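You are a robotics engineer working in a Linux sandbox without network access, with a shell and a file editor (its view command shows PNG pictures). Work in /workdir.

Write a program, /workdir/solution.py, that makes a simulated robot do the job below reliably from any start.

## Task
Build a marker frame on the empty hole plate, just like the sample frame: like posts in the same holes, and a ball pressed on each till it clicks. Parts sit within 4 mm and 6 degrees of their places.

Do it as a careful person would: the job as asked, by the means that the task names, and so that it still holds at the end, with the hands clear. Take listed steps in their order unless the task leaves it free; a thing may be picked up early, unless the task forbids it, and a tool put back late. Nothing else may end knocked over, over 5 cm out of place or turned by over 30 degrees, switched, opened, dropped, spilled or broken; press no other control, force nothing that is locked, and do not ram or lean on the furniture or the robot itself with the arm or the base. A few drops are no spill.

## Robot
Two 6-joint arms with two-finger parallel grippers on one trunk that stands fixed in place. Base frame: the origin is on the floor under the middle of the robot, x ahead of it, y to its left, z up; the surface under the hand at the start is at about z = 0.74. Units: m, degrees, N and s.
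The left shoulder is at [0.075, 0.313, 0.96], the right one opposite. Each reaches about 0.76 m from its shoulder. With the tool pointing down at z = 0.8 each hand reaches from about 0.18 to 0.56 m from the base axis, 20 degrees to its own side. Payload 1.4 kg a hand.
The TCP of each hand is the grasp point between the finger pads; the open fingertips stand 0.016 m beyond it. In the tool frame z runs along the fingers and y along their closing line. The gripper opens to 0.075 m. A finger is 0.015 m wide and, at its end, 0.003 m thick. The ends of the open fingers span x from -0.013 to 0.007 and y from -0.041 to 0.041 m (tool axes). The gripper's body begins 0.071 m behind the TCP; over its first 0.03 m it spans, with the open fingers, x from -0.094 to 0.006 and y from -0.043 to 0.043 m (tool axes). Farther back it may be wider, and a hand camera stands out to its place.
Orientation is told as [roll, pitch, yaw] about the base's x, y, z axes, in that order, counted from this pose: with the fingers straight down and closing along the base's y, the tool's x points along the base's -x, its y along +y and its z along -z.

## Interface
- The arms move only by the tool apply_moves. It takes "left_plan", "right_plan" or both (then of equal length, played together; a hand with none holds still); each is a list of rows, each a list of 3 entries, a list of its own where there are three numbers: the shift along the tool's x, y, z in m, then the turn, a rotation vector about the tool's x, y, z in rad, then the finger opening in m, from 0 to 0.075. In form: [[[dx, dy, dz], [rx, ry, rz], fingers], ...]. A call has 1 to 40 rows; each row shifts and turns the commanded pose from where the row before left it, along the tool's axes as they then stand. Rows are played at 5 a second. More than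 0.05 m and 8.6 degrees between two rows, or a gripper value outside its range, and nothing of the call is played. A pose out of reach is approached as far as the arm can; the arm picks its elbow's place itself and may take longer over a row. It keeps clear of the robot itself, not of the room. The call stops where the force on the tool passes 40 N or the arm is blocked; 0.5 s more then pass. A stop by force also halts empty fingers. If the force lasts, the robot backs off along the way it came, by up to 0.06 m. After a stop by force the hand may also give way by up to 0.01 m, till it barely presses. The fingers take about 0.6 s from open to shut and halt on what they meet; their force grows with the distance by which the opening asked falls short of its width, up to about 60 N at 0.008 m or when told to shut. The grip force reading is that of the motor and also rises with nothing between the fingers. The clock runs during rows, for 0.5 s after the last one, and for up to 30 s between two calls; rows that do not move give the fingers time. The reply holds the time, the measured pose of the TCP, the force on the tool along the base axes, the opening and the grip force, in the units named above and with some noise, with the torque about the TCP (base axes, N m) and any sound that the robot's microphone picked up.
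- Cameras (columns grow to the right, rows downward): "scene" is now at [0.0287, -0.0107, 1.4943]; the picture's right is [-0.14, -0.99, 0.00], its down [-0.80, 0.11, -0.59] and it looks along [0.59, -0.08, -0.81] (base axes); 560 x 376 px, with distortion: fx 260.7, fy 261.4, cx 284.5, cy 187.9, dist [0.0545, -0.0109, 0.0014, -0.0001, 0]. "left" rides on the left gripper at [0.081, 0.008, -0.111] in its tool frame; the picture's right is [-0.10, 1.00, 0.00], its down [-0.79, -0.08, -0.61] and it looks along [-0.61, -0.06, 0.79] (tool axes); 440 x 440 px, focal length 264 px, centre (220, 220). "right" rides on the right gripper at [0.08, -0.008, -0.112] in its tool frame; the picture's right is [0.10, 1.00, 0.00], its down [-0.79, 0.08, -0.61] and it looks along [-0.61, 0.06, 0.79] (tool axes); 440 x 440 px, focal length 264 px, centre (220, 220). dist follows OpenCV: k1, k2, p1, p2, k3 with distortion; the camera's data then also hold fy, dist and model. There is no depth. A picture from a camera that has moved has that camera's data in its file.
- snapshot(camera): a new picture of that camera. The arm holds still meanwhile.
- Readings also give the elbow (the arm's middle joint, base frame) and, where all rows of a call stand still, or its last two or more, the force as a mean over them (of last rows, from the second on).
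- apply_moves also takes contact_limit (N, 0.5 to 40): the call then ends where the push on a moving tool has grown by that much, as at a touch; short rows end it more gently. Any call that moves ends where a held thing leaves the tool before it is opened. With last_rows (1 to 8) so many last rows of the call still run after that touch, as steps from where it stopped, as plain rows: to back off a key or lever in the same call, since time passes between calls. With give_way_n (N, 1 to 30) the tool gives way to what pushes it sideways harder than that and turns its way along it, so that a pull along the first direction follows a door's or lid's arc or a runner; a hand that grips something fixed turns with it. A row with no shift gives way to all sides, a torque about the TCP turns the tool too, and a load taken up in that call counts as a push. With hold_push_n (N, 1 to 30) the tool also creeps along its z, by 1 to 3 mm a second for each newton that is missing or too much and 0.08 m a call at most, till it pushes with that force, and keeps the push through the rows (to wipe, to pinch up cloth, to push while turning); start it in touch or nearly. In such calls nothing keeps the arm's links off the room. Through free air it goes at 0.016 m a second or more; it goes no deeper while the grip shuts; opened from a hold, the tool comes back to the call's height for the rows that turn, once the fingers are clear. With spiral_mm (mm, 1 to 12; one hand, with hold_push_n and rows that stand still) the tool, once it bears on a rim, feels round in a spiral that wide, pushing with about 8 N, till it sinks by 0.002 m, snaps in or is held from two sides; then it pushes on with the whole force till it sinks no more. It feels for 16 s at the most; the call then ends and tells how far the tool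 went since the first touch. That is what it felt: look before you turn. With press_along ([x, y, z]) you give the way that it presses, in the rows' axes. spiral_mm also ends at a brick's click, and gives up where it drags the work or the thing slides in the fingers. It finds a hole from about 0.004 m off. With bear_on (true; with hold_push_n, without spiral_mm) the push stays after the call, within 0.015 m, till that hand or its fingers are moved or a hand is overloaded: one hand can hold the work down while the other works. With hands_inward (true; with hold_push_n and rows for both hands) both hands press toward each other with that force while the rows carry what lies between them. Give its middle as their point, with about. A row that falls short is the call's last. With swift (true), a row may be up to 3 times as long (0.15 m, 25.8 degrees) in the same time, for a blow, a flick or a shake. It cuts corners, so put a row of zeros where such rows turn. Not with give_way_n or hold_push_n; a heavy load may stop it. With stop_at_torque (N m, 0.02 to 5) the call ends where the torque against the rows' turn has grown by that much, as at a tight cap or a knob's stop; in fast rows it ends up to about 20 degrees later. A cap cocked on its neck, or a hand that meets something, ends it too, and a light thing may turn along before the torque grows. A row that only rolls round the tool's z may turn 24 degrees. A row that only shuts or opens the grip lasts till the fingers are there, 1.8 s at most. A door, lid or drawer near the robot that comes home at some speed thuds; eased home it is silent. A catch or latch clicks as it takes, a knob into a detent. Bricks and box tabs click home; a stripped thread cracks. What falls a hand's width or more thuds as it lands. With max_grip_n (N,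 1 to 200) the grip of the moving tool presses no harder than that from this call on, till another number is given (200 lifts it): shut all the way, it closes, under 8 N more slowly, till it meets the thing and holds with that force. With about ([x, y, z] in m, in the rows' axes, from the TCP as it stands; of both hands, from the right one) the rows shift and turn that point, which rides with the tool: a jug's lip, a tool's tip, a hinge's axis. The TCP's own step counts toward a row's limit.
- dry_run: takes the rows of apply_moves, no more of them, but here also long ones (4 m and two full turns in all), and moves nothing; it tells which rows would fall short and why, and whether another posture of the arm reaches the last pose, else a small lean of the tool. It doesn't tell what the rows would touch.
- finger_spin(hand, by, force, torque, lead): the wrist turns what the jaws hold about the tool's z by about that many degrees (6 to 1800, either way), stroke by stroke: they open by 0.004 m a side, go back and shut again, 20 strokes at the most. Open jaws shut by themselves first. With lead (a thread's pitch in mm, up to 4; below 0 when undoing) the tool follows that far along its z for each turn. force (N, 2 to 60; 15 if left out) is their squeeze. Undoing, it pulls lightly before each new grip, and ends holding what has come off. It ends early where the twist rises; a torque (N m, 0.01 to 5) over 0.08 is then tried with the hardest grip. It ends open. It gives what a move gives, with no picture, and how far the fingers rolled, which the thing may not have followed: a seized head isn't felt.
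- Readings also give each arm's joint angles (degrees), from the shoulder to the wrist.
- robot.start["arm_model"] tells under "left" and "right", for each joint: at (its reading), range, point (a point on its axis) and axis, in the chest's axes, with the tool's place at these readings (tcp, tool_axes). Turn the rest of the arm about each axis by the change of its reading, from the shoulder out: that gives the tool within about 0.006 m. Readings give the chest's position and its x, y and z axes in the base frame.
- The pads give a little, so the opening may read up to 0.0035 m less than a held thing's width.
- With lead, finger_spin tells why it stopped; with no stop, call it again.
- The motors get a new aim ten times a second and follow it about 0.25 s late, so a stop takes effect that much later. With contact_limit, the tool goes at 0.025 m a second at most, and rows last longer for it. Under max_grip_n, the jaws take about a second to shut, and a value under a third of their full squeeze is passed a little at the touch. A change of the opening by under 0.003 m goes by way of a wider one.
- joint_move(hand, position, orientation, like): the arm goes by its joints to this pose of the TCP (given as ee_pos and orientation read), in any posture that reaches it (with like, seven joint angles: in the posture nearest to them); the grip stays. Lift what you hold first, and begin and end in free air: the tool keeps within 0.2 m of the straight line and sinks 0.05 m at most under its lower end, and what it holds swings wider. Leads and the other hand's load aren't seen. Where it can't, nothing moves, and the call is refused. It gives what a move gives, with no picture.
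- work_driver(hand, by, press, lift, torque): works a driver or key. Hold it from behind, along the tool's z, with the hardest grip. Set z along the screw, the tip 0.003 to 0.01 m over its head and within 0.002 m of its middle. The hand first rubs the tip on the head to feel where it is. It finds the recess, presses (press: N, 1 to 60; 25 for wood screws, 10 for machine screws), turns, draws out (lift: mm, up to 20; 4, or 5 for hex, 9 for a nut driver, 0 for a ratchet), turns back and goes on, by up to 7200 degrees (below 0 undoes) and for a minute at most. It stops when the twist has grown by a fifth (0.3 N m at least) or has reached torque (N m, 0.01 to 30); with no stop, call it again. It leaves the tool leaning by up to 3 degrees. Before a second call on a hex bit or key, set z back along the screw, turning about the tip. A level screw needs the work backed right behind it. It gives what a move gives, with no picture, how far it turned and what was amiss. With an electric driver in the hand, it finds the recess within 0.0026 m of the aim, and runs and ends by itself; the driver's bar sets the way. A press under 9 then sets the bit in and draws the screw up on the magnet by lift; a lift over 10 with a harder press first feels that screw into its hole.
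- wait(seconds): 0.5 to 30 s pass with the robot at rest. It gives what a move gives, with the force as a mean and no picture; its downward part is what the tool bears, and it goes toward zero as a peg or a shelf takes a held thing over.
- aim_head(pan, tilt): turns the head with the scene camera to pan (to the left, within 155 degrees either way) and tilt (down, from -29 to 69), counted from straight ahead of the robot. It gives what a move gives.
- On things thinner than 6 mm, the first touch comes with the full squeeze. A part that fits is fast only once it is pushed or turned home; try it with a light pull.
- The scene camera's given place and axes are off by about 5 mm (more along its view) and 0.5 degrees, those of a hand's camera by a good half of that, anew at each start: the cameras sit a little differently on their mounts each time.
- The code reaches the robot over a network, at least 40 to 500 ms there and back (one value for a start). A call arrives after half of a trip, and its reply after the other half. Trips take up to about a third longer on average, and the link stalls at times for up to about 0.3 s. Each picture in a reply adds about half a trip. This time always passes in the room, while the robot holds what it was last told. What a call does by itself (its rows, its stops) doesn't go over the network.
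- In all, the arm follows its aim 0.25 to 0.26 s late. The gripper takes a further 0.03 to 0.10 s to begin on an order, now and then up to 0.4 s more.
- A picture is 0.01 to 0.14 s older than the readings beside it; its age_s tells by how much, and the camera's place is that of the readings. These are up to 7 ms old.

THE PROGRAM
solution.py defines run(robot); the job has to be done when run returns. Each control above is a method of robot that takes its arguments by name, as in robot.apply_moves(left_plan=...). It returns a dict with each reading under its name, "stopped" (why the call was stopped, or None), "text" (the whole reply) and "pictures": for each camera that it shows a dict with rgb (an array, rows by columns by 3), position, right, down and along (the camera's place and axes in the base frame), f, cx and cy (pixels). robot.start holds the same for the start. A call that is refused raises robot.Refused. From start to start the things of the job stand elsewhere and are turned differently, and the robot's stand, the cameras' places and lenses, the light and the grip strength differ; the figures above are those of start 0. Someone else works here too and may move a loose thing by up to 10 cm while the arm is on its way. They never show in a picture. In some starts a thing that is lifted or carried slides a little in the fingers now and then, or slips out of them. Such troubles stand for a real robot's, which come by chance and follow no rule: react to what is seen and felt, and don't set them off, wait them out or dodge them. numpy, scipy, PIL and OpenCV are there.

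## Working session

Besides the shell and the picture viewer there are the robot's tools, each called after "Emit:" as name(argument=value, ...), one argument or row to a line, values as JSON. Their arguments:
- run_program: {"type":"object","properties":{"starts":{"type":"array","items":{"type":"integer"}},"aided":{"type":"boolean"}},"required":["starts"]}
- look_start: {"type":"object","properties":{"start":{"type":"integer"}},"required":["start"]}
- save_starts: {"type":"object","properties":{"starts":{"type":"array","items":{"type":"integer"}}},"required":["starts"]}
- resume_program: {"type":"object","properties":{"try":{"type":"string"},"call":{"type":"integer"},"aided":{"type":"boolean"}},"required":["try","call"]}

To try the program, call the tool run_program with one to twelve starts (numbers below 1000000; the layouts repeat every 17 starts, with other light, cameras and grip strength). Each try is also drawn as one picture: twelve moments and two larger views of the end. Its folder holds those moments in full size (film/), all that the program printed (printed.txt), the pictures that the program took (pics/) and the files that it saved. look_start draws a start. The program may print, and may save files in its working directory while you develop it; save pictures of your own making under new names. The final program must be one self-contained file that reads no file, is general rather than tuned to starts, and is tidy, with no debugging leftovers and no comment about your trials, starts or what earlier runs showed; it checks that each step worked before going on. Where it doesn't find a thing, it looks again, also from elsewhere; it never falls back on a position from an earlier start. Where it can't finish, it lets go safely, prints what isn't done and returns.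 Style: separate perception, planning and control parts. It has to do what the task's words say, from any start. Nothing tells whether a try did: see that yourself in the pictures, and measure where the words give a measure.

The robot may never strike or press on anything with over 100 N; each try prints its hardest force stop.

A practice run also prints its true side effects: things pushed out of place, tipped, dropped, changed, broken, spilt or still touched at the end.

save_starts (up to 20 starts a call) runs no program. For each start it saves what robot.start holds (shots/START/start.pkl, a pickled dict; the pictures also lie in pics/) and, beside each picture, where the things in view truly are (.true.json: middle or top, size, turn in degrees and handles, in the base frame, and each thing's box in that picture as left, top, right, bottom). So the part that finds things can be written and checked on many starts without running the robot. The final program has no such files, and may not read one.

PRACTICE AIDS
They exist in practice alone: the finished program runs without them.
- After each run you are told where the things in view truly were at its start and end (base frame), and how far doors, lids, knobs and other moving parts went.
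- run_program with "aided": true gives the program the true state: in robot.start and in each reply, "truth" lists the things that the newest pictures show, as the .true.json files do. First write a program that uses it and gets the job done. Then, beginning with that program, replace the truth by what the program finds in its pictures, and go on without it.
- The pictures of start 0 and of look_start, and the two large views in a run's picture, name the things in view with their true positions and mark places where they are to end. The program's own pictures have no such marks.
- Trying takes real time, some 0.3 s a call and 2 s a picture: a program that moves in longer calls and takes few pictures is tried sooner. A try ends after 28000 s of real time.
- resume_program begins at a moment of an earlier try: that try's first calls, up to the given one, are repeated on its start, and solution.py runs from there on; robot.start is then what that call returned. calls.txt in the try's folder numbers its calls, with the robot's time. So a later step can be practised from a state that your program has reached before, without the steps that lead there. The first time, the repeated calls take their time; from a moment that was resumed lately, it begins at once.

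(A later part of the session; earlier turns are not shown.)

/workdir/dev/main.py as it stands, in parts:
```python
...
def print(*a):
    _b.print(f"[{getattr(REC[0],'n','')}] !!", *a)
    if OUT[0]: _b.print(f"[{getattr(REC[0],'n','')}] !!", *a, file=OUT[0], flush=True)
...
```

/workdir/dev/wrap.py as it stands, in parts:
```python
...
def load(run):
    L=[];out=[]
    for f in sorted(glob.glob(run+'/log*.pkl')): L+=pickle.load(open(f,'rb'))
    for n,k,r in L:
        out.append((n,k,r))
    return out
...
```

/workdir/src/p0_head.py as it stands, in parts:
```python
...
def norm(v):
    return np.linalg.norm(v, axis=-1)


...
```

```bash
cd /workdir && sed -n 1,290p src/p5_job.py
```

```text
# =============================================================================
# The job: keeping track of the table
# =============================================================================

HEAD_AIMS = ((0, 55), (15, 60), (-15, 60), (0, 45))


def same_place(first, second, shift, swing):
    return (norm(first.pos - second.pos) < shift
            and norm(turn_vector(first.rot @ second.rot.T)) < swing)


def same_part(first, second, shift):
    return first.kind is second.kind and norm((first.middle - second.middle)[:2]) < shift


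class Scout:
    """Looks with the head and the hands, and keeps the layout up to date."""

    def __init__(self, robot):
        self.robot = robot
        self.calibration = Calibration()
        self.arms = {side: Arm(robot, name, self.calibration) for name, side in SIDES.items()}
        self.head_shift = np.zeros(3)
        self.layout, self.prepared = None, False
        self.studied = []    # loose parts as a hand's camera has seen them
        self.ghosts = []     # what the head takes for parts, though a hand's camera saw none

    def update(self, **changes):
        self.layout = replace(self.layout, **changes)

    def park(self, arm):
        arm.travel(park_pose(arm.side), [TABLE] if self.layout is None else self.layout.blocks())
        arm.anchor()

    def head_view(self):
        picture = self.robot.snapshot(camera="scene")["pictures"]["scene"]
        return View(picture, camera_pose(picture).shifted(self.head_shift), table_colour(picture["rgb"]))

    def read_task(self):
        """Find the empty plate and the sample, and read the sample until two looks agree."""
        earlier = []
        for pan, tilt in HEAD_AIMS:
            self.robot.aim_head(pan=pan, tilt=tilt)
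            for _ in range(2):
                view = self.head_view()
                plates = sorted(((plate, read_pattern(view, plate)) for plate in find_plates(view)),
                                key=lambda found: len(found[1]))
                if len(plates) < 2 or not plates[1][1]:
                    continue
                (plate, _), (model, pattern) = plates
                if pattern in earlier:
                    slots = tuple(Slot(kind, hole, post) for hole, post in pattern.items() for kind in (post, BALL))
                    self.layout = Layout(plate, model, slots)
                    self.calibration.place_plate(plate)
                    return
                earlier.append(pattern)
        raise Setback("the plate and the sample frame were not both found")

    def survey(self):
        """Take stock with the head camera.  Returns the plate as it shows there, or None."""
        view = self.head_view()
        found, seen = find_plates(view), [None, None]
        gaps = np.array([[norm(new.pos - old.pos) for new in found] for old in self.layout.plates])
        for old, new in zip(*linear_sum_assignment(gaps)):
            if gaps[old, new] < 0.15:
                seen[old] = found[new]
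        plate, model = (new or old for new, old in zip(seen, self.layout.plates))
        self.update(plate=plate, sample=model, holders=tuple(find_holders(view)),
                    clutter=tuple(find_bulky_things(view)))
        self.note_loose(self.studied + [part for part in self.loose_parts(view)
                                        if not any(same_part(part, ghost, 6 * MM) for ghost in self.ghosts)])
        note(None, "survey", len(found), *self.layout.loose)  # dbg
        self.update(plate=self.calibration.plate)
        return seen[0]

    def follow_plate(self):
        """Survey, and start afresh from there if the plate has been moved.  Returns whether it has."""
        seen = self.survey()
        if seen is None or same_place(seen, self.layout.plate, 7 * MM, 4 * DEG):
            return False
        note(None, "PLATE MOVED", (seen.pos - self.layout.plate.pos) / MM, (seen.yaw - self.layout.plate.yaw) / DEG)  # dbg
        self.calibration.place_plate(seen, 5 * MM)
        self.update(plate=self.calibration.plate)
        return True

    def loose_parts(self, view):
        layout = self.layout
        return find_loose_parts(view, layout.support, layout.mounted(), layout.plates, layout.clutter)

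    def note_loose(self, parts):
        """Keep these as the loose parts; of two at one place, the first."""
        kept = []
        for part in parts:
            if not any(same_part(part, other, 16 * MM) for other in kept):
                kept.append(part)
        self.update(loose=tuple(kept))

    def replace_part(self, old, new):
        """Forget a loose part, or learn of one, or both."""
        self.studied = [part for part in (new, *self.studied) if part is not None and part is not old]
        self.note_loose(self.studied + [part for part in self.layout.loose if part is not old])

    def find_camera(self, arm):
        """Find how the hand's camera sits on its mount, from where it sees the fingertips."""
        shifts = []
        for yaw in (0, -20, -35, 15, -50):
            pose = Pose(tool_rotation(0.0, arm.side * yaw * DEG), np.array([0.3, 0.38 * arm.side, 0.9]))
            arm.travel(pose, self.layout.blocks(), FULL_OPENING)
            arm.look()
            arm.table = table_colour(arm.picture["rgb"])
            shift = camera_shift(arm.view())
            note(arm, "shift", None if shift is None else shift / MM)  # dbg
            if shift is not None:
                if any(norm(shift - other) < 1 * MM for other in shifts):
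                    shifts = [shift]
                    break
                shifts.append(shift)
        if shifts:
            arm.camera = arm.given_camera.shifted(np.median(shifts, axis=0))

    def sight_plate(self, arm, least_rings, rough=False):
        """Look at the plate and learn from it.  Returns it as this arm now sees it, or None."""
        view = arm.look()
        sight = None if rough else track_plate(view, self.layout.plate, least_rings)
        sight = sight or locate_plate(view, self.layout.plate, max(least_rings, 4))
        if sight is None:
            note(arm, "plate not seen")  # dbg
            return None
        note(arm, "plate", sight.rings, (sight.pose.pos - self.calibration.plate.pos) / MM, turn_vector(sight.pose.rot @ self.calibration.plate.rot.T) / DEG)  # dbg
        self.calibration.learn(arm.side, arm.q, view.tool, sight)
        self.update(plate=self.calibration.plate)
        return arm.pose @ view.tool.inverse() @ sight.pose

    def tour(self, arm, count):
        """Take the arm through postures from which it sees the plate, stopping at each."""
        for q in viewing_postures(arm.model, self.layout.plate, self.layout.blocks(), count):
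            arm.travel(arm.model.pose(q), self.layout.blocks())
            yield
        self.park(arm)

    def calibrate(self, arm):
        """Learn the arm's errors from the plate; returns whether it was seen often enough."""
        sights = 0
        for _ in self.tour(arm, 6):
            sights += self.sight_plate(arm, 6, rough=sights < 3) is not None
        return sights >= 4

    def prepare(self):
        """Read the task, then calibrate the arms on a plate that stays in its place meanwhile."""
        for arm in self.arms.values():
            self.park(arm)
        self.read_task()
        before = self.survey() or self.layout.plate
        for arm in self.arms.values():
            self.find_camera(arm)
            self.park(arm)
        waiting = list(self.arms.values())
        for _ in range(3):
            waiting = [arm for arm in waiting if not self.calibrate(arm)]
            after = self.survey() or before
            if same_place(before, after, 5 * MM, 3 * DEG):
                self.head_shift += self.layout.plate.pos - after.pos
                after = self.layout.plate
                if not waiting:
                    break
            else:
                waiting = waiting or list(self.arms.values())
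                self.calibration.place_plate(after)
                self.update(plate=after)
            before = after
        note(None, "head shift", self.head_shift / MM)  # dbg
        self.prepared = True

    def search(self):
        """Look for loose parts all over the table with the hands' cameras."""
        note(None, "SEARCH")  # dbg
        found = []
        for arm in self.arms.values():
            for pose in search_poses(arm.side):
                arm.travel(pose, self.layout.blocks(), FULL_OPENING)
                found += self.loose_parts(arm.look())
            self.park(arm)
        found.sort(key=lambda part: not part.upright)
        self.note_loose(self.studied + found)
        self.studied, self.ghosts = list(self.layout.loose), []
        self.follow_plate()

    def inspect(self):
        """Look at the frame from several sides, and note which parts are in their places.

        A ball that is there but has not clicked counts as a loose one.
        """
        covers_seen = []
        for arm in self.arms.values():
            for _ in self.tour(arm, 2):
                plate = self.sight_plate(arm, 3)
                if plate is not None:
                    covers_seen.append([colour_cover(arm.view(), slot.on(plate)) for slot in self.layout.slots])
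        for slot, shares in zip(self.layout.slots, np.transpose(covers_seen)):
            shares, part = shares[~np.isnan(shares)], slot.on(self.layout.plate)
            note(None, "inspect", str(slot), shares)  # dbg
            if len(shares) and shares.max() < 0.3:
                self.update(filled=self.layout.filled - {slot})
            elif len(shares) and np.median(shares) > 0.55 and slot not in self.layout.filled:
                if slot.kind is BALL:
                    self.replace_part(None, replace(part, origin=part.at(4 * MM)))
                else:
                    self.fill(slot)

    def fill(self, slot):
        self.update(filled=self.layout.filled | {slot})
        for part in self.layout.loose:
            if same_part(part, slot.on(self.layout.plate), 10 * MM):
                self.replace_part(part, None)


# =============================================================================
# The job: handling one part
# =============================================================================

PAD = np.array([0, 0, 8]) * MM


class Fitter:
    """Takes parts, and mounts them or puts them down, with one arm."""

    def __init__(self, arm, scout):
        self.arm, self.scout = arm, scout

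    @property
    def layout(self):
        return self.scout.layout

    def pick(self, move):
        """Take the part.  Returns False if it turns out to lie otherwise than was planned for."""
        arm, grip, kind = self.arm, move.grip, move.part.kind
        goal = tool_poses(grip, move.part, move.spin)
        arm.travel(goal.shifted(LOOK_LIFT * UP), self.layout.blocks(), pick_opening(kind) + 6 * MM)
        far_view = arm.look()
        found = study_part(far_view, move.part, self.layout.support, self.layout.mounted(), self.layout.plates)
        self.scout.replace_part(move.part, found)
        if found is None:
            self.scout.ghosts.append(move.part)
            raise Setback(f"the {kind.name} is not where it was")
        if angle_between(found.axis, move.part.axis) > 15 * DEG or norm(found.middle - move.part.middle) > 12 * MM:
            return False

        goal = nearest_pose(grip, found, goal) if found.upright else level_grip(grip, found, goal)
        arm.go_straight(goal.shifted(1 * MM * UP))
        heights = (-2.5 * MM, 3 * MM) if found.upright else (-1 * MM, 2 * MM)
        self.scout.replace_part(found, None)
        for _ in range(4):
            view = arm.look()
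            part, agreement = measure_resting(view, found)
            note(arm, "at", agreement, part, (pinpoint(far_view.eye, found.origin, view.eye, part.origin) - part.origin) / MM)  # dbg
            if agreement < 0.2:
                raise Setback(f"the {kind.name} has moved")
            part = replace(part, origin=pinpoint(far_view.eye, found.origin, view.eye, part.origin))
            place = goal.place(PAD) + part.middle - found.middle
            if arm.steer(PAD, place, heights, np.array([0, 0, 0, 2, 1.1, 0]) * MM):
                break
        held = part.moved(arm.pose.inverse())
        arm.rest(0.0)
        if not arm.holds(kind):
            raise Setback(f"the fingers missed the {kind.name}")
        arm.held = Part(kind, held.origin * [1, 0, 1], unit(held.axis * [1, kind is BALL, 1]))
        arm.errand = move.slot
        note(arm, "gripped", held.origin / MM, grip.origin / MM)  # dbg
        arm.rise(22 * MM, 6 * MM)
        return True

    def measure_held(self, tip_height=None):
        """Refit the held part in the last picture, keeping its tip's depth unless its height is given."""
        arm = self.arm
        view, guess = arm.view(), arm.held.moved(arm.pose)
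        part = refit_held(view, guess) if arm.holds(guess.kind) else None
        if part is None:
            raise Setback(f"the {guess.kind.name} has slipped")
        ray = unit(part.tip - view.eye)
        if tip_height is None:
            tip = view.eye + ray * dot(guess.tip - view.eye, ray)
        else:
            tip = view.at_height(part.tip, tip_height)
        held = replace(guess, origin=guess.origin + tip - guess.tip).moved(arm.pose.inverse())
        note(arm, "held", (held.origin - arm.held.origin) / MM, "size cue z", (part.tip - tip)[Z] / MM, "view", angle_between(ray, -UP) / DEG)  # dbg
        arm.held = held

    def sight_slot(self, slot):
        """Look at the slot and the held part; returns the part as it would sit there."""
```

```bash
cd /workdir && sed -n 291,570p src/p5_job.py
```

```text
        plate = self.scout.sight_plate(self.arm, 2)
        self.measure_held()
        if slot.kind is BALL:
            post = find_post(self.arm.view(), slot.base.on(plate or self.layout.plate), (0.3 if plate else 2) * MM)
            if post is None:
                raise Setback(f"the {slot.base} does not show")
            return Part(BALL, post.at(slot.post.body + BALL.below))
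        if plate is None:
            raise Setback("the plate is not where it was")
        return slot.on(plate)

    def offset(self, slot):
        """Look where the held part is, counted from its home."""
        home = self.sight_slot(slot).tip
        note(self.arm, "gap", (self.arm.pose.place(self.arm.held.tip) - home) / MM)  # dbg
        return self.arm.pose.place(self.arm.held.tip) - home

    def line_up(self, slot):
        """Bring the held part's tip over the hole or stud; returns where it has to enter."""
        arm, stroke = self.arm, slot.kind.stroke
        target = self.sight_slot(slot)
        arm.go_straight(nearest_pose(arm.held, target, arm.pose).shifted((stroke + 8 * MM) * UP), step=6 * MM)
        for _ in range(8):
            mouth = self.sight_slot(slot).tip + stroke * UP
            if arm.steer(arm.held.tip, mouth, (3 * MM, 13 * MM), 0.8 * MM):
                break
        note_truth(arm, slot)  # dbg
        return mouth

    def enter(self, slot):
        """Line the held part up and lower it.  If it lands on the rim, that shows its true length."""
        arm, kind = self.arm, slot.kind
        entered = kind.stroke - (1.7 * MM if kind is BALL else 3.5 * MM)
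        mouth = self.line_up(slot)
        tip = arm.held.tip
        arm.dip(tip, arm.course(tip, mouth)[1][SHOULDER_JOINT] + 13 * MM, learn=False)
        note(arm, "dipped", (arm.pose.place(tip) - mouth) / MM)  # dbg
        offset = self.offset(slot)
        if offset[Z] >= entered:
            arm.push(tip, -5 * UP)
            note(arm, "pushed", 5, (arm.pose.place(tip) - mouth) / MM)  # dbg
            arm.rest()
            offset = self.offset(slot)
        if arm.clicked:
            return True
        if offset[Z] < entered:
            if norm(offset[:2]) > 5 * MM or (kind is BALL and offset[Z] < -1.5 * MM):
                raise Setback(f"the {slot} has gone past its place")
            return True
        note_truth(arm, slot)  # dbg
        self.measure_held(arm.pose.place(arm.held.tip)[Z] - offset[Z] + kind.stroke)
        arm.rise(12 * MM, 6 * MM)
        return False

    def click_home(self, slot):
        """Push a ball that is on its stud, harder and harder, till it clicks."""
        arm = self.arm
        start = arm.pose.place(arm.held.tip)
        for force in (9, 14, 18, 22):
            if arm.clicked or norm(arm.pose.place(arm.held.tip) - start) > (8 + 0.5 * force) * MM:
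                break
            arm.push(arm.held.tip, -force * UP)
            note(arm, "pushed", force, (arm.pose.place(arm.held.tip) - start) / MM)  # dbg
        arm.rest()
        return arm.clicked

    def press_home(self, slot):
        """Push an entered post down to its shoulder."""
        arm, home = self.arm, slot.on(self.layout.plate).tip
        arm.go_straight(arm.pose.shifted((home - arm.pose.place(arm.held.tip)) * UP), step=4 * MM, learn=False)
        for force in (4, 9):
            arm.push(arm.held.tip, -force * UP)
            note(arm, "pushed", force, (arm.pose.place(arm.held.tip) - home) / MM)  # dbg
            arm.rest()
            if self.offset(slot)[Z] < 2.5 * MM:
                return True
        return False

    def mount(self, slot):
        """Put the held part in its slot, and keep hold of it."""
        arm = self.arm
        arm.clicked = False
        stance = mount_stance(arm.model, arm.held, slot, self.layout)
        if stance.cost >= IMPOSSIBLE:
            raise Setback(f"the {slot} is out of reach with this grip")
        goal = tool_poses(arm.held, slot.on(self.layout.plate), stance.spin)
        arm.travel(goal.shifted((slot.kind.stroke + 24 * MM) * UP), self.layout.blocks())
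        finish = self.click_home if slot.kind is BALL else self.press_home
        for _ in range(5):
            if self.enter(slot):
                if finish(slot):
                    note_truth(arm, slot)  # dbg
                    return
                arm.rise(slot.kind.stroke + 8 * MM, 6 * MM)
        raise Setback(f"the {slot} does not go on")

    def finish(self, pull):
        """Let go of the mounted part, after shifting the plate by it if a pull is given."""
        arm, scout = self.arm, self.scout
        tip, arm.held = arm.held.tip, None
        if pull is not None:
            arm.drag(pull)
            scout.calibration.place_plate(self.layout.plate.shifted(pull), 5 * MM, 5 * DEG)
            scout.update(plate=scout.calibration.plate)
            arm.push(tip, -4 * UP)
        self.let_go()

    def set_down(self):
        """Put the held part on a free spot of the table, from which it can go to a slot."""
        arm = self.arm
        part, spin = choose_spot(self.scout.calibration.models, arm.side, arm.held, self.layout, arm.errand)
        if part is None:
            raise Setback(f"there is no spot for the {arm.held.kind.name}")
        note(arm, "SET DOWN", part)  # dbg
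        arm.travel(tool_poses(arm.held, part, spin).shifted(20 * MM * UP), self.layout.blocks())
        arm.look()
        self.measure_held()
        for depth in np.arange(4, 20, 5) * MM:
            goal = nearest_pose(arm.held, part, arm.pose).shifted(-depth * UP)
            arm.go_straight(goal, step=3 * MM, learn=False)
            note(arm, "down", (arm.pose.place(arm.held.origin) - part.origin) / MM)  # dbg
            if (arm.pose.pos - goal.pos)[Z] > 2 * MM:
                break
        self.scout.replace_part(None, part)

    def put_away(self):
        """Set down what is held, if anything is, and let go of it in any case."""
        if self.arm.held is not None:
            try:
                self.set_down()
            finally:
                self.let_go()

    def let_go(self):
        arm = self.arm
        arm.rest()
        arm.rest(arm.opening or min(arm.width + 22 * MM, FULL_OPENING))
        arm.held = None
        arm.rise(45 * MM)

    def back_off(self):
        """Get clear after a setback, keeping the part if the fingers still have it."""
        arm = self.arm
        if arm.held is not None and arm.holds(arm.held.kind):
            arm.rest()
            arm.rise(40 * MM)
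        elif norm(arm.pose.pos - park_pose(arm.side).pos) > 30 * MM:
            self.let_go()
        else:
            arm.held = None


# =============================================================================
# The job: the whole frame
# =============================================================================

MOST_MOVES = 45
DOUBTFUL_COST = 45


class Job:
    def __init__(self, robot):
        self.scout = Scout(robot)
        self.failures = (Setback, robot.Refused)
        self.troubles = []
        self.searched = False    # the hands have searched the table since the last part went on
        self.doubtful = False    # a failed step may have changed the frame
        self.plate_home = None   # where the plate stood before it was first pulled

    def next_move(self):
        """Posts go first, then balls.  Where no part is found, the hands' cameras search."""
        for stage in (POSTS, [BALL]):
            while True:
                layout = self.scout.layout
                slots = [slot for slot in layout.missing
                         if slot.kind in stage and (slot.kind is not BALL or slot.base in layout.filled)]
                if not slots:
                    break
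                pulled = 0.0 if self.plate_home is None else norm(layout.plate.pos - self.plate_home)
                pull = choose_pull(layout, LONGEST_PULL - pulled) if stage is POSTS else None
                handles = [slot for slot in slots if pull is not None and pulls_straight(layout, slot, pull)]
                move = choose_move(self.scout.calibration.models, layout, handles or slots, self.troubles)
                if move is not None and (move.cost < DOUBTFUL_COST or self.searched):
                    return move, pull if handles else None
                if self.searched:
                    break
                self.searched = True
                self.scout.search()
        return None, None

    def deliver(self, fitter, move):
        """Mount the held part, a second time if the plate was moved; returns whether it is on."""
        arm = fitter.arm
        for _ in range(2):
            try:
                fitter.mount(move.slot)
                return True
            except self.failures as setback:
                if arm.clicked and move.part.kind is BALL:
                    return True
                print(setback)
                fitter.back_off()
                self.scout.park(arm)
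                if arm.held is None or not self.scout.follow_plate():
                    break
        self.troubles.append(Trouble(move.slot.on(fitter.layout.plate).origin, arm.side, move.grip))
        self.doubtful = True
        return False

    def carry_out(self, move, pull):
        scout = self.scout
        fitter = Fitter(scout.arms[move.side], scout)
        try:
            taken = fitter.pick(move)
        except self.failures:
            self.troubles.append(Trouble(move.part.origin, move.side, move.grip))
            raise
        if taken and move.direct and self.deliver(fitter, move):
            scout.fill(move.slot)
            self.searched = False
            if pull is not None and self.plate_home is None:
                self.plate_home = scout.layout.plate.pos
            fitter.finish(pull)
        fitter.put_away()
        scout.park(fitter.arm)

    def free_hands(self):
        """Put down whatever is held, and take both hands away from the table."""
        for arm in self.scout.arms.values():
            fitter = Fitter(arm, self.scout)
            for step in (fitter.back_off, fitter.put_away, partial(self.scout.park, arm)):
                try:
                    step()
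                except self.failures as setback:
                    print(setback)

    def step(self):
        """Do what is next; returns whether there was anything to do."""
        scout = self.scout
        if not scout.prepared:
            scout.prepare()
        scout.follow_plate()
        move, pull = (None, None) if self.doubtful else self.next_move()
        if move is not None:
            note(None, "MOVE", move.side, move.part, str(move.slot), tilt_of(move.grip) / DEG, move.cost, move.direct, pull)  # dbg
            self.carry_out(move, pull)
            return True
        filled, doubtful, self.doubtful = scout.layout.filled, self.doubtful, False
        scout.inspect()
        return doubtful or scout.layout.filled != filled

    def work(self):
        for _ in range(MOST_MOVES):
            try:
                if not self.step():
                    return
            except self.failures as setback:
                print(setback)
                self.free_hands()


def run(robot):
    job = Job(robot)
    job.work()
    layout = job.scout.layout
    if layout is None:
        print("Not done: the whole frame.")
    elif layout.missing:
        print("Not done: " + ", ".join(map(str, layout.missing)) + ".")
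    else:
        print("The frame is complete.")
```

```bash
cd /workdir && cp -r src dev/src_v3 && cat dev/t_choice.py dev/t_dry.py dev/rp.py dev/ed.py; ls runs | tail -30
```

```text
import sys,time,json,pickle;sys.path.insert(0,'/workdir/dev')
from rp import *
from multiprocessing import Pool
cv2.setNumThreads(1)
PAT={0:0,3:0,5:1,11:1,8:2,10:2}
def truth_layout(i):
    T=[]
    for j in (i,i+17,i+34):
        for f in sorted(glob.glob(f'shots/{j}/pics/*.true.json')):
            for t in json.load(open(f))['things']:
                if not any(u['name']==t['name'] and norm(np.array(u['centre'])-t['centre'])<0.02 for u in T):T.append(t)
    for j in (i,i+17,i+34):
        P=pickle.load(open(f'shots/{j}/start.pkl','rb'))['pictures']['scene'];v=View(P,camera_pose(P),table_colour(P['rgb']))
        pl=[t for t in T if t['name']=='hole plate'][0]
        sa=[p for p in find_plates(v) if norm(p.pos-pl['centre'])>0.1]
        if sa:break
    sa=sa[0];yaw=pl['yaw']*DEG
    plate=level_pose(*(np.array(pl['centre'])-turn_about(Z,yaw)@PLATE_MIDDLE)[:2],PLATE_Z,yaw)
    slots=[Slot(k,h,POSTS[p]) for h,p in PAT.items() for k in (POSTS[p],BALL)]
    ho=[level_pose(*t['centre'][:2],HOLE_HOLDER_Z if 'post' in t['name'] else PEG_HOLDER_Z,t['yaw']*DEG) for t in T if 'holder' in t['name']]
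    loose=[]
    for t in T:
        for k in POSTS+(BALL,):
            if t['name'].endswith(k.name):
                c=np.array(t['centre'])
                if k is BALL and t['tilt']>5: loose.append(Part(k,np.array([*c[:2],TABLE_Z+0.012]),heading(t['yaw']*DEG)*np.sin(73*DEG)+UP*np.cos(73*DEG)))
                else: loose.append(Part(k,c+UP*(4*MM if k is BALL else 3*MM-k.body/2)))
    return Layout(plate,sa,tuple(slots),frozenset(),tuple(loose),tuple(ho),tuple(find_bulky_things(v))),slots,sa
def one(i):
    L,S,sa=truth_layout(i);models=Calibration().models;o=f'{i} ';t0=time.time()
    pull=choose_pull(L,LONGEST_PULL);o+=str([len(viewing_postures(m,L.plate,L.blocks(),6)) for m in models.values()])
    if pull is not None:
        o+=f'PULL {pull*1000} {[str(s) for s in S if s.kind is not BALL and pulls_straight(L,s,pull)]} ';L=replace(L,plate=L.plate.shifted(pull))
    for n in range(20):
        slots=L.missing;slots=[s for s in slots if s.kind is not BALL] or slots
        if not slots:break
        m=choose_move(models,L,slots,[])
        if m is None: o+='STUCK '+str(list(map(str,slots)));break
        o+=f"{'LR'[m.side<0]}{m.part.kind.name[0]}{HOLE_NAMES[m.slot.hole]}/{tilt_of(m.grip)/DEG:.0f}/{m.cost:.0f}{'' if m.direct else '*'} "
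        L=replace(L,loose=tuple(p for p in L.loose if p is not m.part))
        if m.direct:L=replace(L,filled=L.filled|{m.slot})
        else:
            t1=time.time();p,_=choose_spot(models,m.side,m.grip,L,m.slot)
            if p is None:o+='NOSPOT';break
            o+=f'[{main._fmt(p)} {time.time()-t1:.0f}s] ';L=replace(L,loose=L.loose+(p,))
    return o+f'{time.time()-t0:.0f}s'
if __name__=='__main__':
    with Pool(2) as p:
        for o in p.imap(one,list(map(int,sys.argv[1:])) or range(17)):print(o)
import sys;sys.path.insert(0,'/workdir/dev')
from rp import *
import re,collections
D=pickle.load(open('/workdir/runs/020_start0/dry.pkl','rb'))
print(collections.Counter(re.sub(r'[\d.,\-\[\] ]+',' ',t)[:90] for _,t in D).most_common(8))
ok=[];bad=[]
for P,t in D:
    P=[Pose(*p) for p in P]
    m=re.search(r'\(row (\d+): ([^;]*);',t)
    if not m:
        if 'short' not in t and 'refused' not in t: ok+=P
        continue
    k=int(m[1])-1
    ok+=P[:k]
    if 'body' in m[2] and k>0: bad.append((P[k-1],P[k]))
print(len(ok),len(bad))
OK=Pose(np.array([p.rot for p in ok]),np.array([p.pos for p in ok]))
BAD=Pose(np.array([p[1].rot for p in bad]),np.array([p[1].pos for p in bad]))
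H=hand_points(0.045)
if __name__=='__main__':
    pts=OK.place_all(H).reshape(-1,3)
    zs=np.arange(0.74,1.16,0.03)
    print('     ',np.round(zs*1000).astype(int))
    for y in np.arange(-0.2,0.55,0.04):
        print('%5.2f'%y,np.array([int(1000*pts[(abs(pts[:,1]-y)<0.02)&(abs(pts[:,2]-z)<0.015),0].min(initial=0.999)) for z in zs]))
    B=BAD.place_all(H);i=B[...,0].argmin(1);m=B[np.arange(len(B)),i]
    print(np.percentile(m[:,0],[0,10,25,50,75,90,95,99,100])*1000)
    for j in np.argsort(-m[:,0])[:25]: print(np.round(m[j]*1000),np.round(H[i[j]]*1000),np.round(inverse(BAD[j],1)/DEG),np.round(BAD.pos[j]*1000))
"""Replay a run offline with current code, collecting views and fits."""
import sys,glob,io,contextlib;sys.path.insert(0,'/workdir/dev')
import main,wrap
from main import *
np.set_printoptions(precision=2,suppress=True,linewidth=200)
def rundir(r): return sorted(glob.glob(f'/workdir/runs/{r}*'))[0]
def draw(view,parts,centre,half=45,sc=4,plate=None,gain=1.0):
    c=view.project(centre).round().astype(int)
    M=np.array([[-sc,0,(half+c[0])*sc],[0,-sc,(half+c[1])*sc]],float)
    if view.tool is None: M=np.array([[sc,0,(half-c[0])*sc],[0,sc,(half-c[1])*sc]],float)
    im=cv2.warpAffine(np.clip(view.rgb[...,::-1]*150*gain,0,255).astype(np.uint8),M,(2*half*sc,)*2,flags=cv2.INTER_CUBIC)
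    def pts(P,col):
        for u in view.project(P)@M[:,:2].T+M[:,2]: cv2.circle(im,tuple(int(x) for x in np.clip(u*16,-1e6,1e6)),16,col,-1,cv2.LINE_AA,4)
    for p,col in zip(parts,[(0,255,0),(255,0,255),(255,255,0)]*9):
        for piece in outline(view.eye,p,dot(view.eye-p.origin,p.axis)): pts(piece[1],col)
        if p.kind is not BALL: pts(arc(p.tip,4*MM,*across(p.axis),np.arange(12)*30*DEG)[0],col)
    if plate is not None: pts(plate.place((HOLES[:,None]+heading(np.arange(12)*30*DEG)*RING_RADIUS).reshape(-1,3)),(0,0,255))
    return im
def sheet(ims,cols,out='/workdir/dev/v/m.png'):
    ims=list(ims)
    while len(ims)%cols:ims.append(ims[0]*0)
    cv2.imwrite(out,np.vstack([np.hstack(ims[i:i+cols]) for i in range(0,len(ims),cols)]))
import pickle
KIND={k.name:k for k in POSTS+(BALL,)}
def fancy(x):
    if isinstance(x,tuple) and x and isinstance(x[0],str):
        if x[0]=='Pose':return Pose(*x[1:])
        if x[0]=='Part':return Part(KIND[x[1]],*x[2:])
        if x[0]=='Slot':return Slot(KIND[x[1]],x[2],KIND[x[3]])
        if x[0]=='Layout':
            a=[fancy(y) for y in x[1:]];return Layout(a[0],a[1],tuple(a[2]),frozenset(a[3]),*map(tuple,a[4:]))
    return [fancy(y) for y in x] if isinstance(x,list) else x
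def views(pattern,keep=lambda e:True):
    for f in sorted(glob.glob(f'/workdir/runs/{pattern}/views*.pkl')):
        for e in pickle.load(open(f,'rb')):
            e=dict(e,run=f.split('/')[-2],args=fancy(e['args']),result=fancy(e['result']),layout=fancy(e['layout']))
            if keep(e):
                p,c,t,tool,o=e['view'];e['view']=View(wrap.unpack(p)['pictures']['p'],fancy(c),t,fancy(tool),o);yield e
def true_part(e,part):
    T=[t for t in e['truth'] or [] if t['name'].endswith(part.kind.name)]
    t=min(T,key=lambda t:norm(np.array(t['centre'][:2])-part.middle[:2]),default=None)
    return t if t and norm(np.array(t['centre'][:2])-part.middle[:2])<0.03 else None
print=__import__('builtins').print
def sub(path, old, new):
    path='/workdir/src/'+path; s=open(path).read()
    assert s.count(old)==1, (path, s.count(old), old[:60])
    open(path,'w').write(s.replace(old,new))
def between(path, a, b, new):
    path='/workdir/src/'+path; s=open(path).read(); i=s.index(a); j=s.index(b,i) if b else len(s)
    open(path,'w').write(s[:i]+new+s[j:])
007_start0
008_start0
009_start0
010_start0
011_start0
012_start0
012_start2
012_start8
013_start0
013_start8
014_start8
015_start0
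015_start8
018_start1
018_start14
018_start2
018_start4
019_start17
019_start18
019_start20
019_start21
019_start22
019_start23
019_start24
019_start25
019_start26
019_start27
019_start29
019_start32
020_start0
```

```bash
cd /workdir && cat dev/t_ball.py dev/t_ball2.py dev/harvest.py dev/n.sh; python3 - <<'E'
import json,glob,numpy as np
for s in range(17):
    T=json.load(open(glob.glob(f'shots/{s}/pics/*scene.true.json')[0]))
    T=T if isinstance(T,list) else T.get('things',T)
    if s==0: print(T[0], [t['name'] for t in T])
    break
E
```

```text
import sys;sys.path.insert(0,'/workdir/dev')
from rp import *
E=[];ims=[]
for e in views('01[89]*',lambda e:e['name']=='study_part' and e['args'][0].kind is BALL):
    r=e['result'];t=true_part(e,r or e['args'][0])
    if t is None or r is None: continue
    E.append(e)
    if t['tilt']>10 or not r.upright:
        v=e['view'];im=draw(v,[],r.origin,32,3,gain=1.3)
        cv2.putText(im,f"{e['run'][-2:]}:{e['n']} T{t['tilt']} e{r.tilt/DEG:.0f} v{angle_between(r.origin-v.eye,-UP)/DEG:.0f}",(2,12),0,0.42,(0,255,255),1);ims.append(im)
print(len(E),len(ims));sheet(ims,8)
import sys;sys.path.insert(0,'/workdir/dev')
from rp import *
def black(view,mode):
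    r,g,b=np.moveaxis(view.rgb,-1,0);light=(r+g+b)/3
    if mode==0:return view.likeness['dark']
    gr=(g-(r+b)/2)/np.maximum(light,0.2)
    return (ramp(view.rgb.max(-1),0.6,0.35)*ramp(gr,*mode)).astype(np.float32)
def scores(view, middle, plates,img):
    ray = unit(middle - view.eye)
    plane = np.array(across(ray))
    offsets = grid_of(*[spread(23 * MM, 1 * MM)] * 2)
    points = middle + offsets @ plane
    known = view.shows(points)
    on_ball = norm(offsets) < BALL.radius
    for plate in plates:
        for z in (TABLE_Z, PLATE_Z):
            known &= on_ball | ~covers(plate_middle(plate), PLATE_HALF, view.at_height(points, z), 3 * MM)
    evidence = (sample(img, view.project(points)) - 0.5) * known
    tilt, yaw = grid_of(np.array([30, 45, 60, 73, 85, 100, 120, 145, 170]), np.arange(0, 360, 6)).T * DEG
    tilt, yaw = np.r_[0, tilt], np.r_[0, yaw]
    axes = heading(yaw) * np.sin(tilt)[:, None] + UP * np.cos(tilt)[:, None]
    pointing = -axes @ plane.T
    sine, cosine = norm(pointing)[:, None], (axes @ ray)[:, None]
    along = unit(pointing) @ offsets.T
    aside = (unit(pointing)[:, ::-1] * [1, -1]) @ offsets.T
    bulge = np.abs(cosine) * np.sqrt(np.maximum(SOCKET_RADIUS ** 2 - aside ** 2, 0))
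    socket = ((np.abs(aside) < SOCKET_RADIUS) & (along > 10 * MM * sine - bulge)
              & (along < BALL.below * sine + bulge) & (~on_ball | (cosine > 0)))
    s=socket@evidence
    return s[0],s[np.isclose(tilt,73*DEG)].max(),s[tilt>80*DEG].max()
R=[]
for e in views('01[89]*',lambda e:e['name']=='study_part' and e['args'][0].kind is BALL):
    r=e['result'];t=true_part(e,r or e['args'][0])
    if t is None or r is None: continue
    v=e['view'];m=fit_part(v,r,Doubt((15*MM,)*3,(0.1*DEG,)*2))[0].origin
    zt=t['centre'][2]+0.004*np.cos(t['tilt']*DEG)
    R.append((int(e['run'].split('start')[1]),e['n'],t['tilt'],angle_between(r.origin-v.eye,-UP)/DEG,(m[2]-zt)/MM,*[x for mode in (0,(0.14,0.08),(0.11,0.05)) for x in scores(v,m,e['layout'].plates,black(v,mode))]))
R=np.array(R);np.set_printoptions(precision=0)
U=R[R[:,2]<10];Ly=R[R[:,2]>=10]
print('size err',np.percentile(U[:,4],[0,10,50,90,100]),np.percentile(Ly[:,4],[0,10,50,90,100]))
for k in (5,8,11):
    print('upright margin',np.sort(U[:,k]-U[:,k+1:k+3].max(1))[[0,1,2,3,4,6,10,20,35]],'lying',np.sort(Ly[:,k]-Ly[:,k+1:k+3].max(1))[::-1][:10])
print(U[np.argsort(U[:,8]-U[:,9:11].max(1))[:8]]);print(Ly[np.argsort(-Ly[:,8]+Ly[:,9:11].max(1))[:8]])
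"""Replay runs with the code that they used; keep the views of chosen perception calls in runs/X/views.pkl."""
import sys,glob,importlib.util,pickle,io,contextlib,numpy as np,cv2
sys.path.insert(0,'/workdir/dev');import wrap
cv2.setNumThreads(1)
def plain(x):
    n=type(x).__name__
    if n=='Pose':return ('Pose',x.rot,x.pos)
    if n=='Part':return ('Part',x.kind.name,x.origin,x.axis)
    if n=='Slot':return ('Slot',x.kind.name,x.hole,x.post.name)
    if n=='Layout':return ('Layout',*[plain(getattr(x,f)) for f in ('plate','sample','slots','filled','loose','holders','clutter')])
    if isinstance(x,(tuple,list,frozenset)):return [plain(y) for y in x]
    return x
def harvest(run):
    run=sorted(glob.glob(f'/workdir/runs/{run}'))[0]
    spec=importlib.util.spec_from_file_location('used',run+'/main_used.py');M=importlib.util.module_from_spec(spec);sys.modules['used']=M;spec.loader.exec_module(M)
    R=M.REC[0]=wrap.Rec(None,run);M.OUT[0]=open('/dev/null','w');out=[];S=[None]
    init=M.Scout.__init__
    def i2(s,*a):init(s,*a);S[0]=s
    M.Scout.__init__=i2
    vinit=M.View.__init__
    def v2(s,picture,camera,table,tool=None,opening=None):
        vinit(s,picture,camera,table,tool,opening);s.src=(wrap.pack({'pictures':{'p':picture}}),plain(camera),table,plain(tool),opening)
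    M.View.__init__=v2
    depth=[0]
    def hook(name):
        f=getattr(M,name)
        def g(view,*a,**k):
            depth[0]+=1
            try:r=f(view,*a,**k)
            finally:depth[0]-=1
            if not depth[0]:out.append(dict(n=R.n,name=name,view=view.src,args=[plain(x) for x in a if type(x).__name__ in('Part','Pose','int')],result=plain(r) if name!='track_plate' else None,truth=R.truth,layout=plain(S[0].layout),caller=sys._getframe(1).f_code.co_name))
            return r
        setattr(M,name,g)
    for n in ('study_part','measure_resting','fit_part','find_loose_parts','refit_held','find_post'):
        if hasattr(M,n):hook(n)
    with contextlib.redirect_stdout(io.StringIO()):
        try:M.run(R)
        except wrap.End as e:sys.stderr.write(f'{run} {e}\n')
    for i in range(0,len(out),100):pickle.dump(out[i:i+100],open(run+'/views%02d.pkl'%(i//100),'wb'))
    return len(out)
if __name__=='__main__':
    from multiprocessing import Pool
    with Pool(2,maxtasksperchild=1) as p:print(p.map(harvest,sys.argv[1:],1))
#!/bin/bash
# n.sh RUN from to [exclude-regex]
awk -v a=$2 -v b=$3 '{n=substr($1,2)+0; if(n>=a&&n<=b)print}' /workdir/runs/$1/notes.txt | grep -Ev "holder|${4:-survey}" | cut -c1-${W:-150}
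{'name': 'hole plate', 'centre': [0.501, 0.048, 0.75], 'size': [0.204, 0.154, 0.02], 'yaw': -36.0, 'tilt': 0, 'foot_top_z': [0.74, 0.76], 'box': [208, 177, 282, 246]} ['hole plate', 'short post', 'short post', 'medium post', 'medium post', 'long post', 'long post', 'marker ball', 'marker ball', 'marker ball', 'marker ball', 'marker ball', 'marker ball', 'post holder', 'ball holder']
```

```bash
cd /workdir && python3 dev/t_dry.py | head -60; python3 - <<'E'
import json,glob,numpy as np
ext=[]
for s in range(17):
    T=[]
    for j in (s,s+17,s+34):
        for f in sorted(glob.glob(f'shots/{j}/pics/*.true.json')):
            for t in json.load(open(f))['things']:
                if not any(u['name']==t['name'] and np.linalg.norm(np.array(u['centre'])-t['centre'])<0.02 for u in T):T.append(t)
    P=np.array([t['centre'] for t in T if t['name'].endswith(('post','ball'))])
    ly=[(t['centre'],t['tilt'],t['yaw']) for t in T if t['name'].endswith(('post','ball')) and t['tilt']>5]
    pl=[(t['centre'][:2],t['yaw']) for t in T if t['name']=='hole plate']
    print(s,len(P),P[:,:2].min(0),P[:,:2].max(0),pl,ly)
E
```

```text
[("left hand would fall short: row (row : the arm would meet the robot's body; short by m and", 334), ('every row is in reach', 163), ('left hand would fall short: row (row : joint at its end ( is at the shoulder); short by m ', 3)]
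9478 333
      [ 740  770  800  830  860  890  920  950  980 1010 1040 1070 1100 1130]
-0.20 [999 999 999 199 195 196 173 174 174 103 102 999 999 999]
-0.16 [999 999 179 185 175 165 158  94  49  42 119  99  96 999]
-0.12 [220 156 168 174 162  67  85  57  31  15  41  93  94 999]
-0.08 [186 148 160 172 154  47  45  39  23  21  15  59  89  85]
-0.04 [175 156 157 143  33  17  23  -1   9   3  -2  48  69  73]
 0.00 [164 148 151 141  38  17   9  27  22  24  18  38  67  69]
 0.04 [173 160 158 145  88  40   6  -6  -1  -2  11  21  14  77]
 0.08 [159 161 168 158  84  67  31 -22 -11  -4  13   4  -1  51]
 0.12 [178 150 150 148  77  83  22  -2   2  -6 -16 -17  15  56]
 0.16 [180 157 157 140 102  73  16  25  10   3  -6 -11  26  73]
 0.20 [156 154 162 143  90  83  62  46  10   5  34  20  41  80]
 0.24 [157 152 157 145  98  86  67  61  66  45  46  68  88 108]
 0.28 [162 155 154 142  94  90  90 110 111  90  74  89  92  94]
 0.32 [150 153 164 161  96  87  88  65  73  73  74 100  55 128]
 0.36 [181 157 166 149  96  88  83  59  60  39  51  98  39 140]
 0.40 [162 157 156 133  95  73  84  53  52  54  40  97  31 125]
 0.44 [265 158 166  96  89  78  92  98  98 101 102 104 108 109]
 0.48 [999 178 171 106  98 130 118 117 114 148 118 197 198 199]
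 0.52 [999 168 160 273 138 133 135 147 154 180 182 999 999 999]
[  7.27  80.37 102.57 131.28 152.23 163.57 171.71 174.62 176.96]
[177. 206. 856.] [  7. -46. -60.] [ 43.  18. 137.  39. 100. -35.] [220. 225. 796.]
[176. 313. 850.] [  7. -46. -60.] [ 23.  11. 152.  28. 111. -60.] [220. 334. 792.]
[175. 311. 874.] [  7.  46. -60.] [-35.  20. 144.  43.  60.  46.] [220. 277. 823.]
[175. -93. 838.] [  7. -46. -60.] [ 70.  61.  61.  66.  92. -13.] [220. -86. 778.]
[175.  41. 869.] [  7. -46. -60.] [ 63.  33. 105.  51.  94. -23.] [220.  48. 809.]
[174. 249. 861.] [  7.  46. -60.] [ -5.  -5. 158.  28.  82.  85.] [220. 248. 800.]
[174. 413. 854.] [  7.  46. -60.] [-48.  13. 140.  32.  86.  42.] [220. 412. 794.]
[174. 232. 829.] [  7. -46. -60.] [ 25.  -1. 159.  12.  70. -63.] [220. 203. 776.]
[174. -72. 851.] [  7. -46. -60.] [ 68.  51.  76.  56.  91. -14.] [220. -70. 791.]
[174. 318. 853.] [  7. -46. -60.] [ 10.  -6. 157.  28.  87. -79.] [220. 309. 793.]
[174. 290. 836.] [  7. -46. -60.] [  6.  -5. 159.  23.  68. -82.] [220. 263. 783.]
[173.   0. 858.] [  7. -46. -60.] [ 59.  16. 134.  -8.  71. -23.] [220. -43. 817.]
[173. 174. 860.] [  7. -46. -60.] [ 44.   3. 145.  25.  84. -41.] [220. 161. 802.]
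[173. -24. 859.] [-66. -46. -60.] [ 66.  43.  90.  72. 101. -22.] [220.  62. 836.]
[172. 131. 856.] [-66. -46. -60.] [ 32.   4. 157.   5.  66. -58.] [220. 158. 772.]
[172. -85. 915.] [   6.  -44. -145.] [ 69.  48.  83.  38.  88. -13.] [ 220. -112.  774.]
[172. 144. 882.] [-66. -46. -60.] [ 34.  -5. 151.  25.  76. -58.] [220. 189. 806.]
[ 172. -128.  885.] [-94. -44. -71.] [ 64.  33. 115.   4.  73. -28.] [220. -92. 775.]
[171.  23. 837.] [  7. -45. -48.] [63. 51. 86. 69. 95. -9.] [210.  51. 791.]
[170. 171. 861.] [-66. -46. -60.] [ 34.  -1. 151.  28.  88. -60.] [220. 232. 798.]
[170. 311. 807.] [ 7. 26. 16.] [-26.  37. 125.  60.  74.  17.] [200. 306. 813.]
[170. 176. 874.] [  7.  45. -48.] [  9.  16. 148.  30.  47.  71.] [200. 132. 835.]
[170. 260. 859.] [  7. -26.  16.] [ 35.  29. 120.  73. 103. -14.] [200. 261. 866.]
[170. 325. 816.] [  7. -26.  16.] [ 22.  31. 131.  57. 112. -25.] [200. 327. 823.]
[170.  80. 940.] [ 100.   27. -105.] [ 26.  24. 144.  15.  52.  85.] [200.  79. 796.]
0 12 [ 0.348 -0.297] [0.636 0.349] [([0.501, 0.048], -36.0)] []
1 12 [ 0.339 -0.373] [0.695 0.232] [([0.435, -0.064], 37.0)] [([0.52, -0.195, 0.755], 149, 61.0)]
2 12 [ 0.389 -0.316] [0.627 0.313] [([0.395, 0.0], 173.0)] []
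3 12 [ 0.406 -0.431] [0.666 0.136] [([0.406, -0.125], -14.0)] [([0.666, -0.185, 0.751], 73, -1.0)]
4 12 [ 0.425 -0.267] [0.686 0.314] [([0.658, 0.059], 95.0)] []
5 12 [ 0.405 -0.281] [0.656 0.421] [([0.531, 0.088], -85.0)] [([0.405, -0.035, 0.751], 73, -79.0)]
6 12 [ 0.401 -0.288] [0.622 0.342] [([0.555, 0.048], -95.0)] []
7 12 [ 0.346 -0.288] [0.636 0.299] [([0.431, 0.03], -178.0)] [([0.487, -0.056, 0.752], 90, 81.0)]
8 12 [ 0.402 -0.375] [0.626 0.329] [([0.546, -0.042], -91.0)] []
9 12 [ 0.413 -0.314] [0.689 0.297] [([0.459, 0.076], 0.0)] [([0.56, -0.212, 0.751], 73, 119.0)]
10 12 [ 0.42  -0.223] [0.651 0.412] [([0.485, 0.077], 93.0)] [([0.651, -0.205, 0.751], 73, -143.0)]
11 12 [ 0.386 -0.179] [0.634 0.403] [([0.555, 0.087], -83.0)] []
12 12 [ 0.39 -0.37] [0.678 0.247] [([0.54, 0.004], -89.0)] []
13 12 [ 0.411 -0.276] [0.646 0.317] [([0.353, 0.034], 65.0)] []
14 12 [ 0.376 -0.415] [0.748 0.223] [([0.553, -0.088], -89.0)] []
15 12 [ 0.349 -0.248] [0.644 0.367] [([0.494, 0.068], 31.0)] [([0.614, -0.086, 0.754], 119, -94.0)]
16 12 [ 0.421 -0.358] [0.662 0.275] [([0.534, 0.016], -90.0)] []
```

```bash
cd /workdir && grep -h " post " runs/019*/notes.txt | awk '$2=="post"{print $3}' | sort -n | awk '{a[NR]=$1}END{for(i=0;i<=20;i++)printf "%s ",a[int(1+(NR-1)*i/20)]; print NR}'; grep -h "refit" runs/019*/notes.txt | awk '{print $3}' | sort -n | awk '{a[NR]=$1}END{for(i=0;i<=20;i++)printf "%s ",a[int(1+(NR-1)*i/20)]; print NR}';  grep -h " at " runs/019*/notes.txt | awk '$2=="at"{print $3}' | sort -n | awk '{a[NR]=$1}END{for(i=0;i<=20;i++)printf "%s ",a[int(1+(NR-1)*i/20)]; print NR}'; grep -h "!!" runs/019*/notes.txt | cut -d' ' -f3- | sed 's/at [A-D][1-3]/at X/' | sort | uniq -c | sort -rn
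```

```text
0.00 0.46 0.55 0.69 0.74 0.80 0.82 0.85 0.87 0.90 0.91 0.94 0.95 0.97 0.97 1.00 1.00 1.00 1.00 1.00 1.00 361
0.00 0.60 0.67 0.70 0.73 0.75 0.79 0.81 0.85 0.88 0.91 0.93 0.95 0.96 0.96 1.00 1.00 1.00 1.00 1.00 1.00 1031
0.16 0.64 0.67 0.70 0.73 0.74 0.76 0.77 0.80 0.85 0.89 0.91 0.94 0.97 1.00 1.00 1.00 1.00 1.00 1.00 1.00 297
     30 the ball is not where it was
      7 the right arm was stopped: out of reach
      5 there is no spot for the ball
      5 the left arm was stopped: out of reach
      5 The frame is complete.
      4 the short post has slipped
      3 the long post at X does not go on
      3 Not done: ball at X.
      2 the right arm finds no way
      2 the ball at X is out of reach with this grip
      1 the short post at X does not show
      1 the right arm was stopped: stopped in row 14 (right hand): the held thing left the tool; the commanded pose is now the measured one
      1 the medium post is not where it was
      1 the medium post has slipped
      1 the medium post at X does not go on
      1 the long post at X does not show
      1 the left arm was stopped: stopped in row 12 (left hand): the arm was blocked; the commanded pose is now the measured one
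      1 the left arm was stopped: stopped in row 10 (left hand): the arm was blocked; the commanded pose is now the measured one
      1 the left arm finds no way
      1 the fingers missed the ball
      1 the ball has moved
      1 the ball at X has gone past its place
      1 the ball at X does not go on
      1 Not done: short post at X, ball at A1, short post at D1, ball at D1, medium post at B2, ball at B2, long post at A3, ball at A3, long post at C3, ball at C3, medium post at D3, ball at D3.
      1 Not done: short post at X, ball at A1, ball at A3, ball at C3.
      1 Not done: long post at X, ball at A3.
      1 Not done: ball at X, ball at D3.
```

```bash
cd /workdir && grep -n "pick_opening" -r dev/src_v2 runs/01[2-5]_start*/main_used.py | grep -v "def " | cut -c1-200; ls dev; cat dev/wrap.py
```

```text
dev/src_v2/p3_plan.py:181:    gaps = least_gaps(blocks, poses, hand_points(pick_opening(part.kind)))
dev/src_v2/p5_job.py:207:        arm.travel(goal.shifted(LOOK_LIFT * UP), self.layout.blocks(), pick_opening(kind) + 6 * MM)
dev/src_v2/p5_job.py:369:        self.arm.rest(pick_opening(kind))
__pycache__
aims.py
build.sh
cal.pkl
cal_extract.py
cal_fit.py
cal_fit2.py
col.py
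dbg.py
ed.py
ev_013_start0.pkl
ev_013_start8.pkl
exp1.py
exp2.py
exp3.py
fitfk.py
harvest.py
kin.py
main.py
mont.py
n.sh
pnp0.py
r1.py
r10.py
r11.py
r12.py
r13.py
r14.py
r15.py
r16.py
r17.py
r18.py
r2.py
r3.py
r4.py
r5.py
r6.py
r7.py
r8.py
r9.py
reach.py
replay.py
rings0.py
rp.py
sheet.py
shot.py
src_v1
src_v2
src_v3
stiff.py
stub_main.py
t_ball.py
t_ball2.py
t_cal.py
t_choice.py
t_col.py
t_dry.py
t_dry2.py
t_hold.py
t_plan.py
t_sample.py
t_scene.py
t_size.py
t_sv.py
tips.py
tr.py
txt.py
v
wrap.py
import pickle,glob,cv2,os,numpy as np
class Refused(Exception): pass
def load(run):
    L=[];out=[]
    for f in sorted(glob.glob(run+'/log*.pkl')): L+=pickle.load(open(f,'rb'))
    for n,k,r in L:
        out.append((n,k,r))
    return out
def pack(r):
    if not isinstance(r,dict) or not r.get('pictures'): return r
    return dict(r,pictures={c:dict(p,rgb=cv2.imencode('.png',p['rgb'],[cv2.IMWRITE_PNG_COMPRESSION,1])[1]) for c,p in r['pictures'].items()})
def unpack(r):
    if not isinstance(r,dict) or not r.get('pictures'): return r
    return dict(r,pictures={c:dict(p,rgb=cv2.imdecode(p['rgb'],1)) for c,p in r['pictures'].items()})
class End(BaseException): pass
class Rec:
    """Records calls; replays the first `upto` calls of an earlier log."""
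    def __init__(S,robot,run=None,upto=None):
        S.robot=robot;S.Refused=robot.Refused if robot else Refused
        S.old=load(run) if run else []
        if upto is not None:S.old=S.old[:upto+1]
        S.start=unpack(S.old[0][2]) if S.old else robot.start
        S.log=[('start',{},pack(dict(S.start)))];S.truth=None
    @property
    def n(S): return len(S.log)-1
    def __getattr__(S,name):
        def f(**k):
            if len(S.log)<len(S.old):
                n,k0,r=S.old[len(S.log)]
                if n!=name: raise End(f'replay diverged at {len(S.log)}: {n} vs {name}')
                S.log.append((n,k0,r));r=unpack(r)
                if isinstance(r,str): raise S.Refused(r)
            else:
                if S.robot is None: raise End('end of log')
                try: r=getattr(S.robot,name)(**k)
                except S.Refused as e:
                    S.log.append((name,k,str(e)));raise
                S.log.append((name,k,pack(r)))
            if r.get('truth') is not None:S.truth=r['truth']
            return r
        return f
    def save(S):
        for i in range(0,len(S.log),120): pickle.dump(S.log[i:i+120],open('log%02d.pkl'%(i//120),'wb'))grep: runs/01[2-5]_start*/main_used.py: No such file or directory
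```

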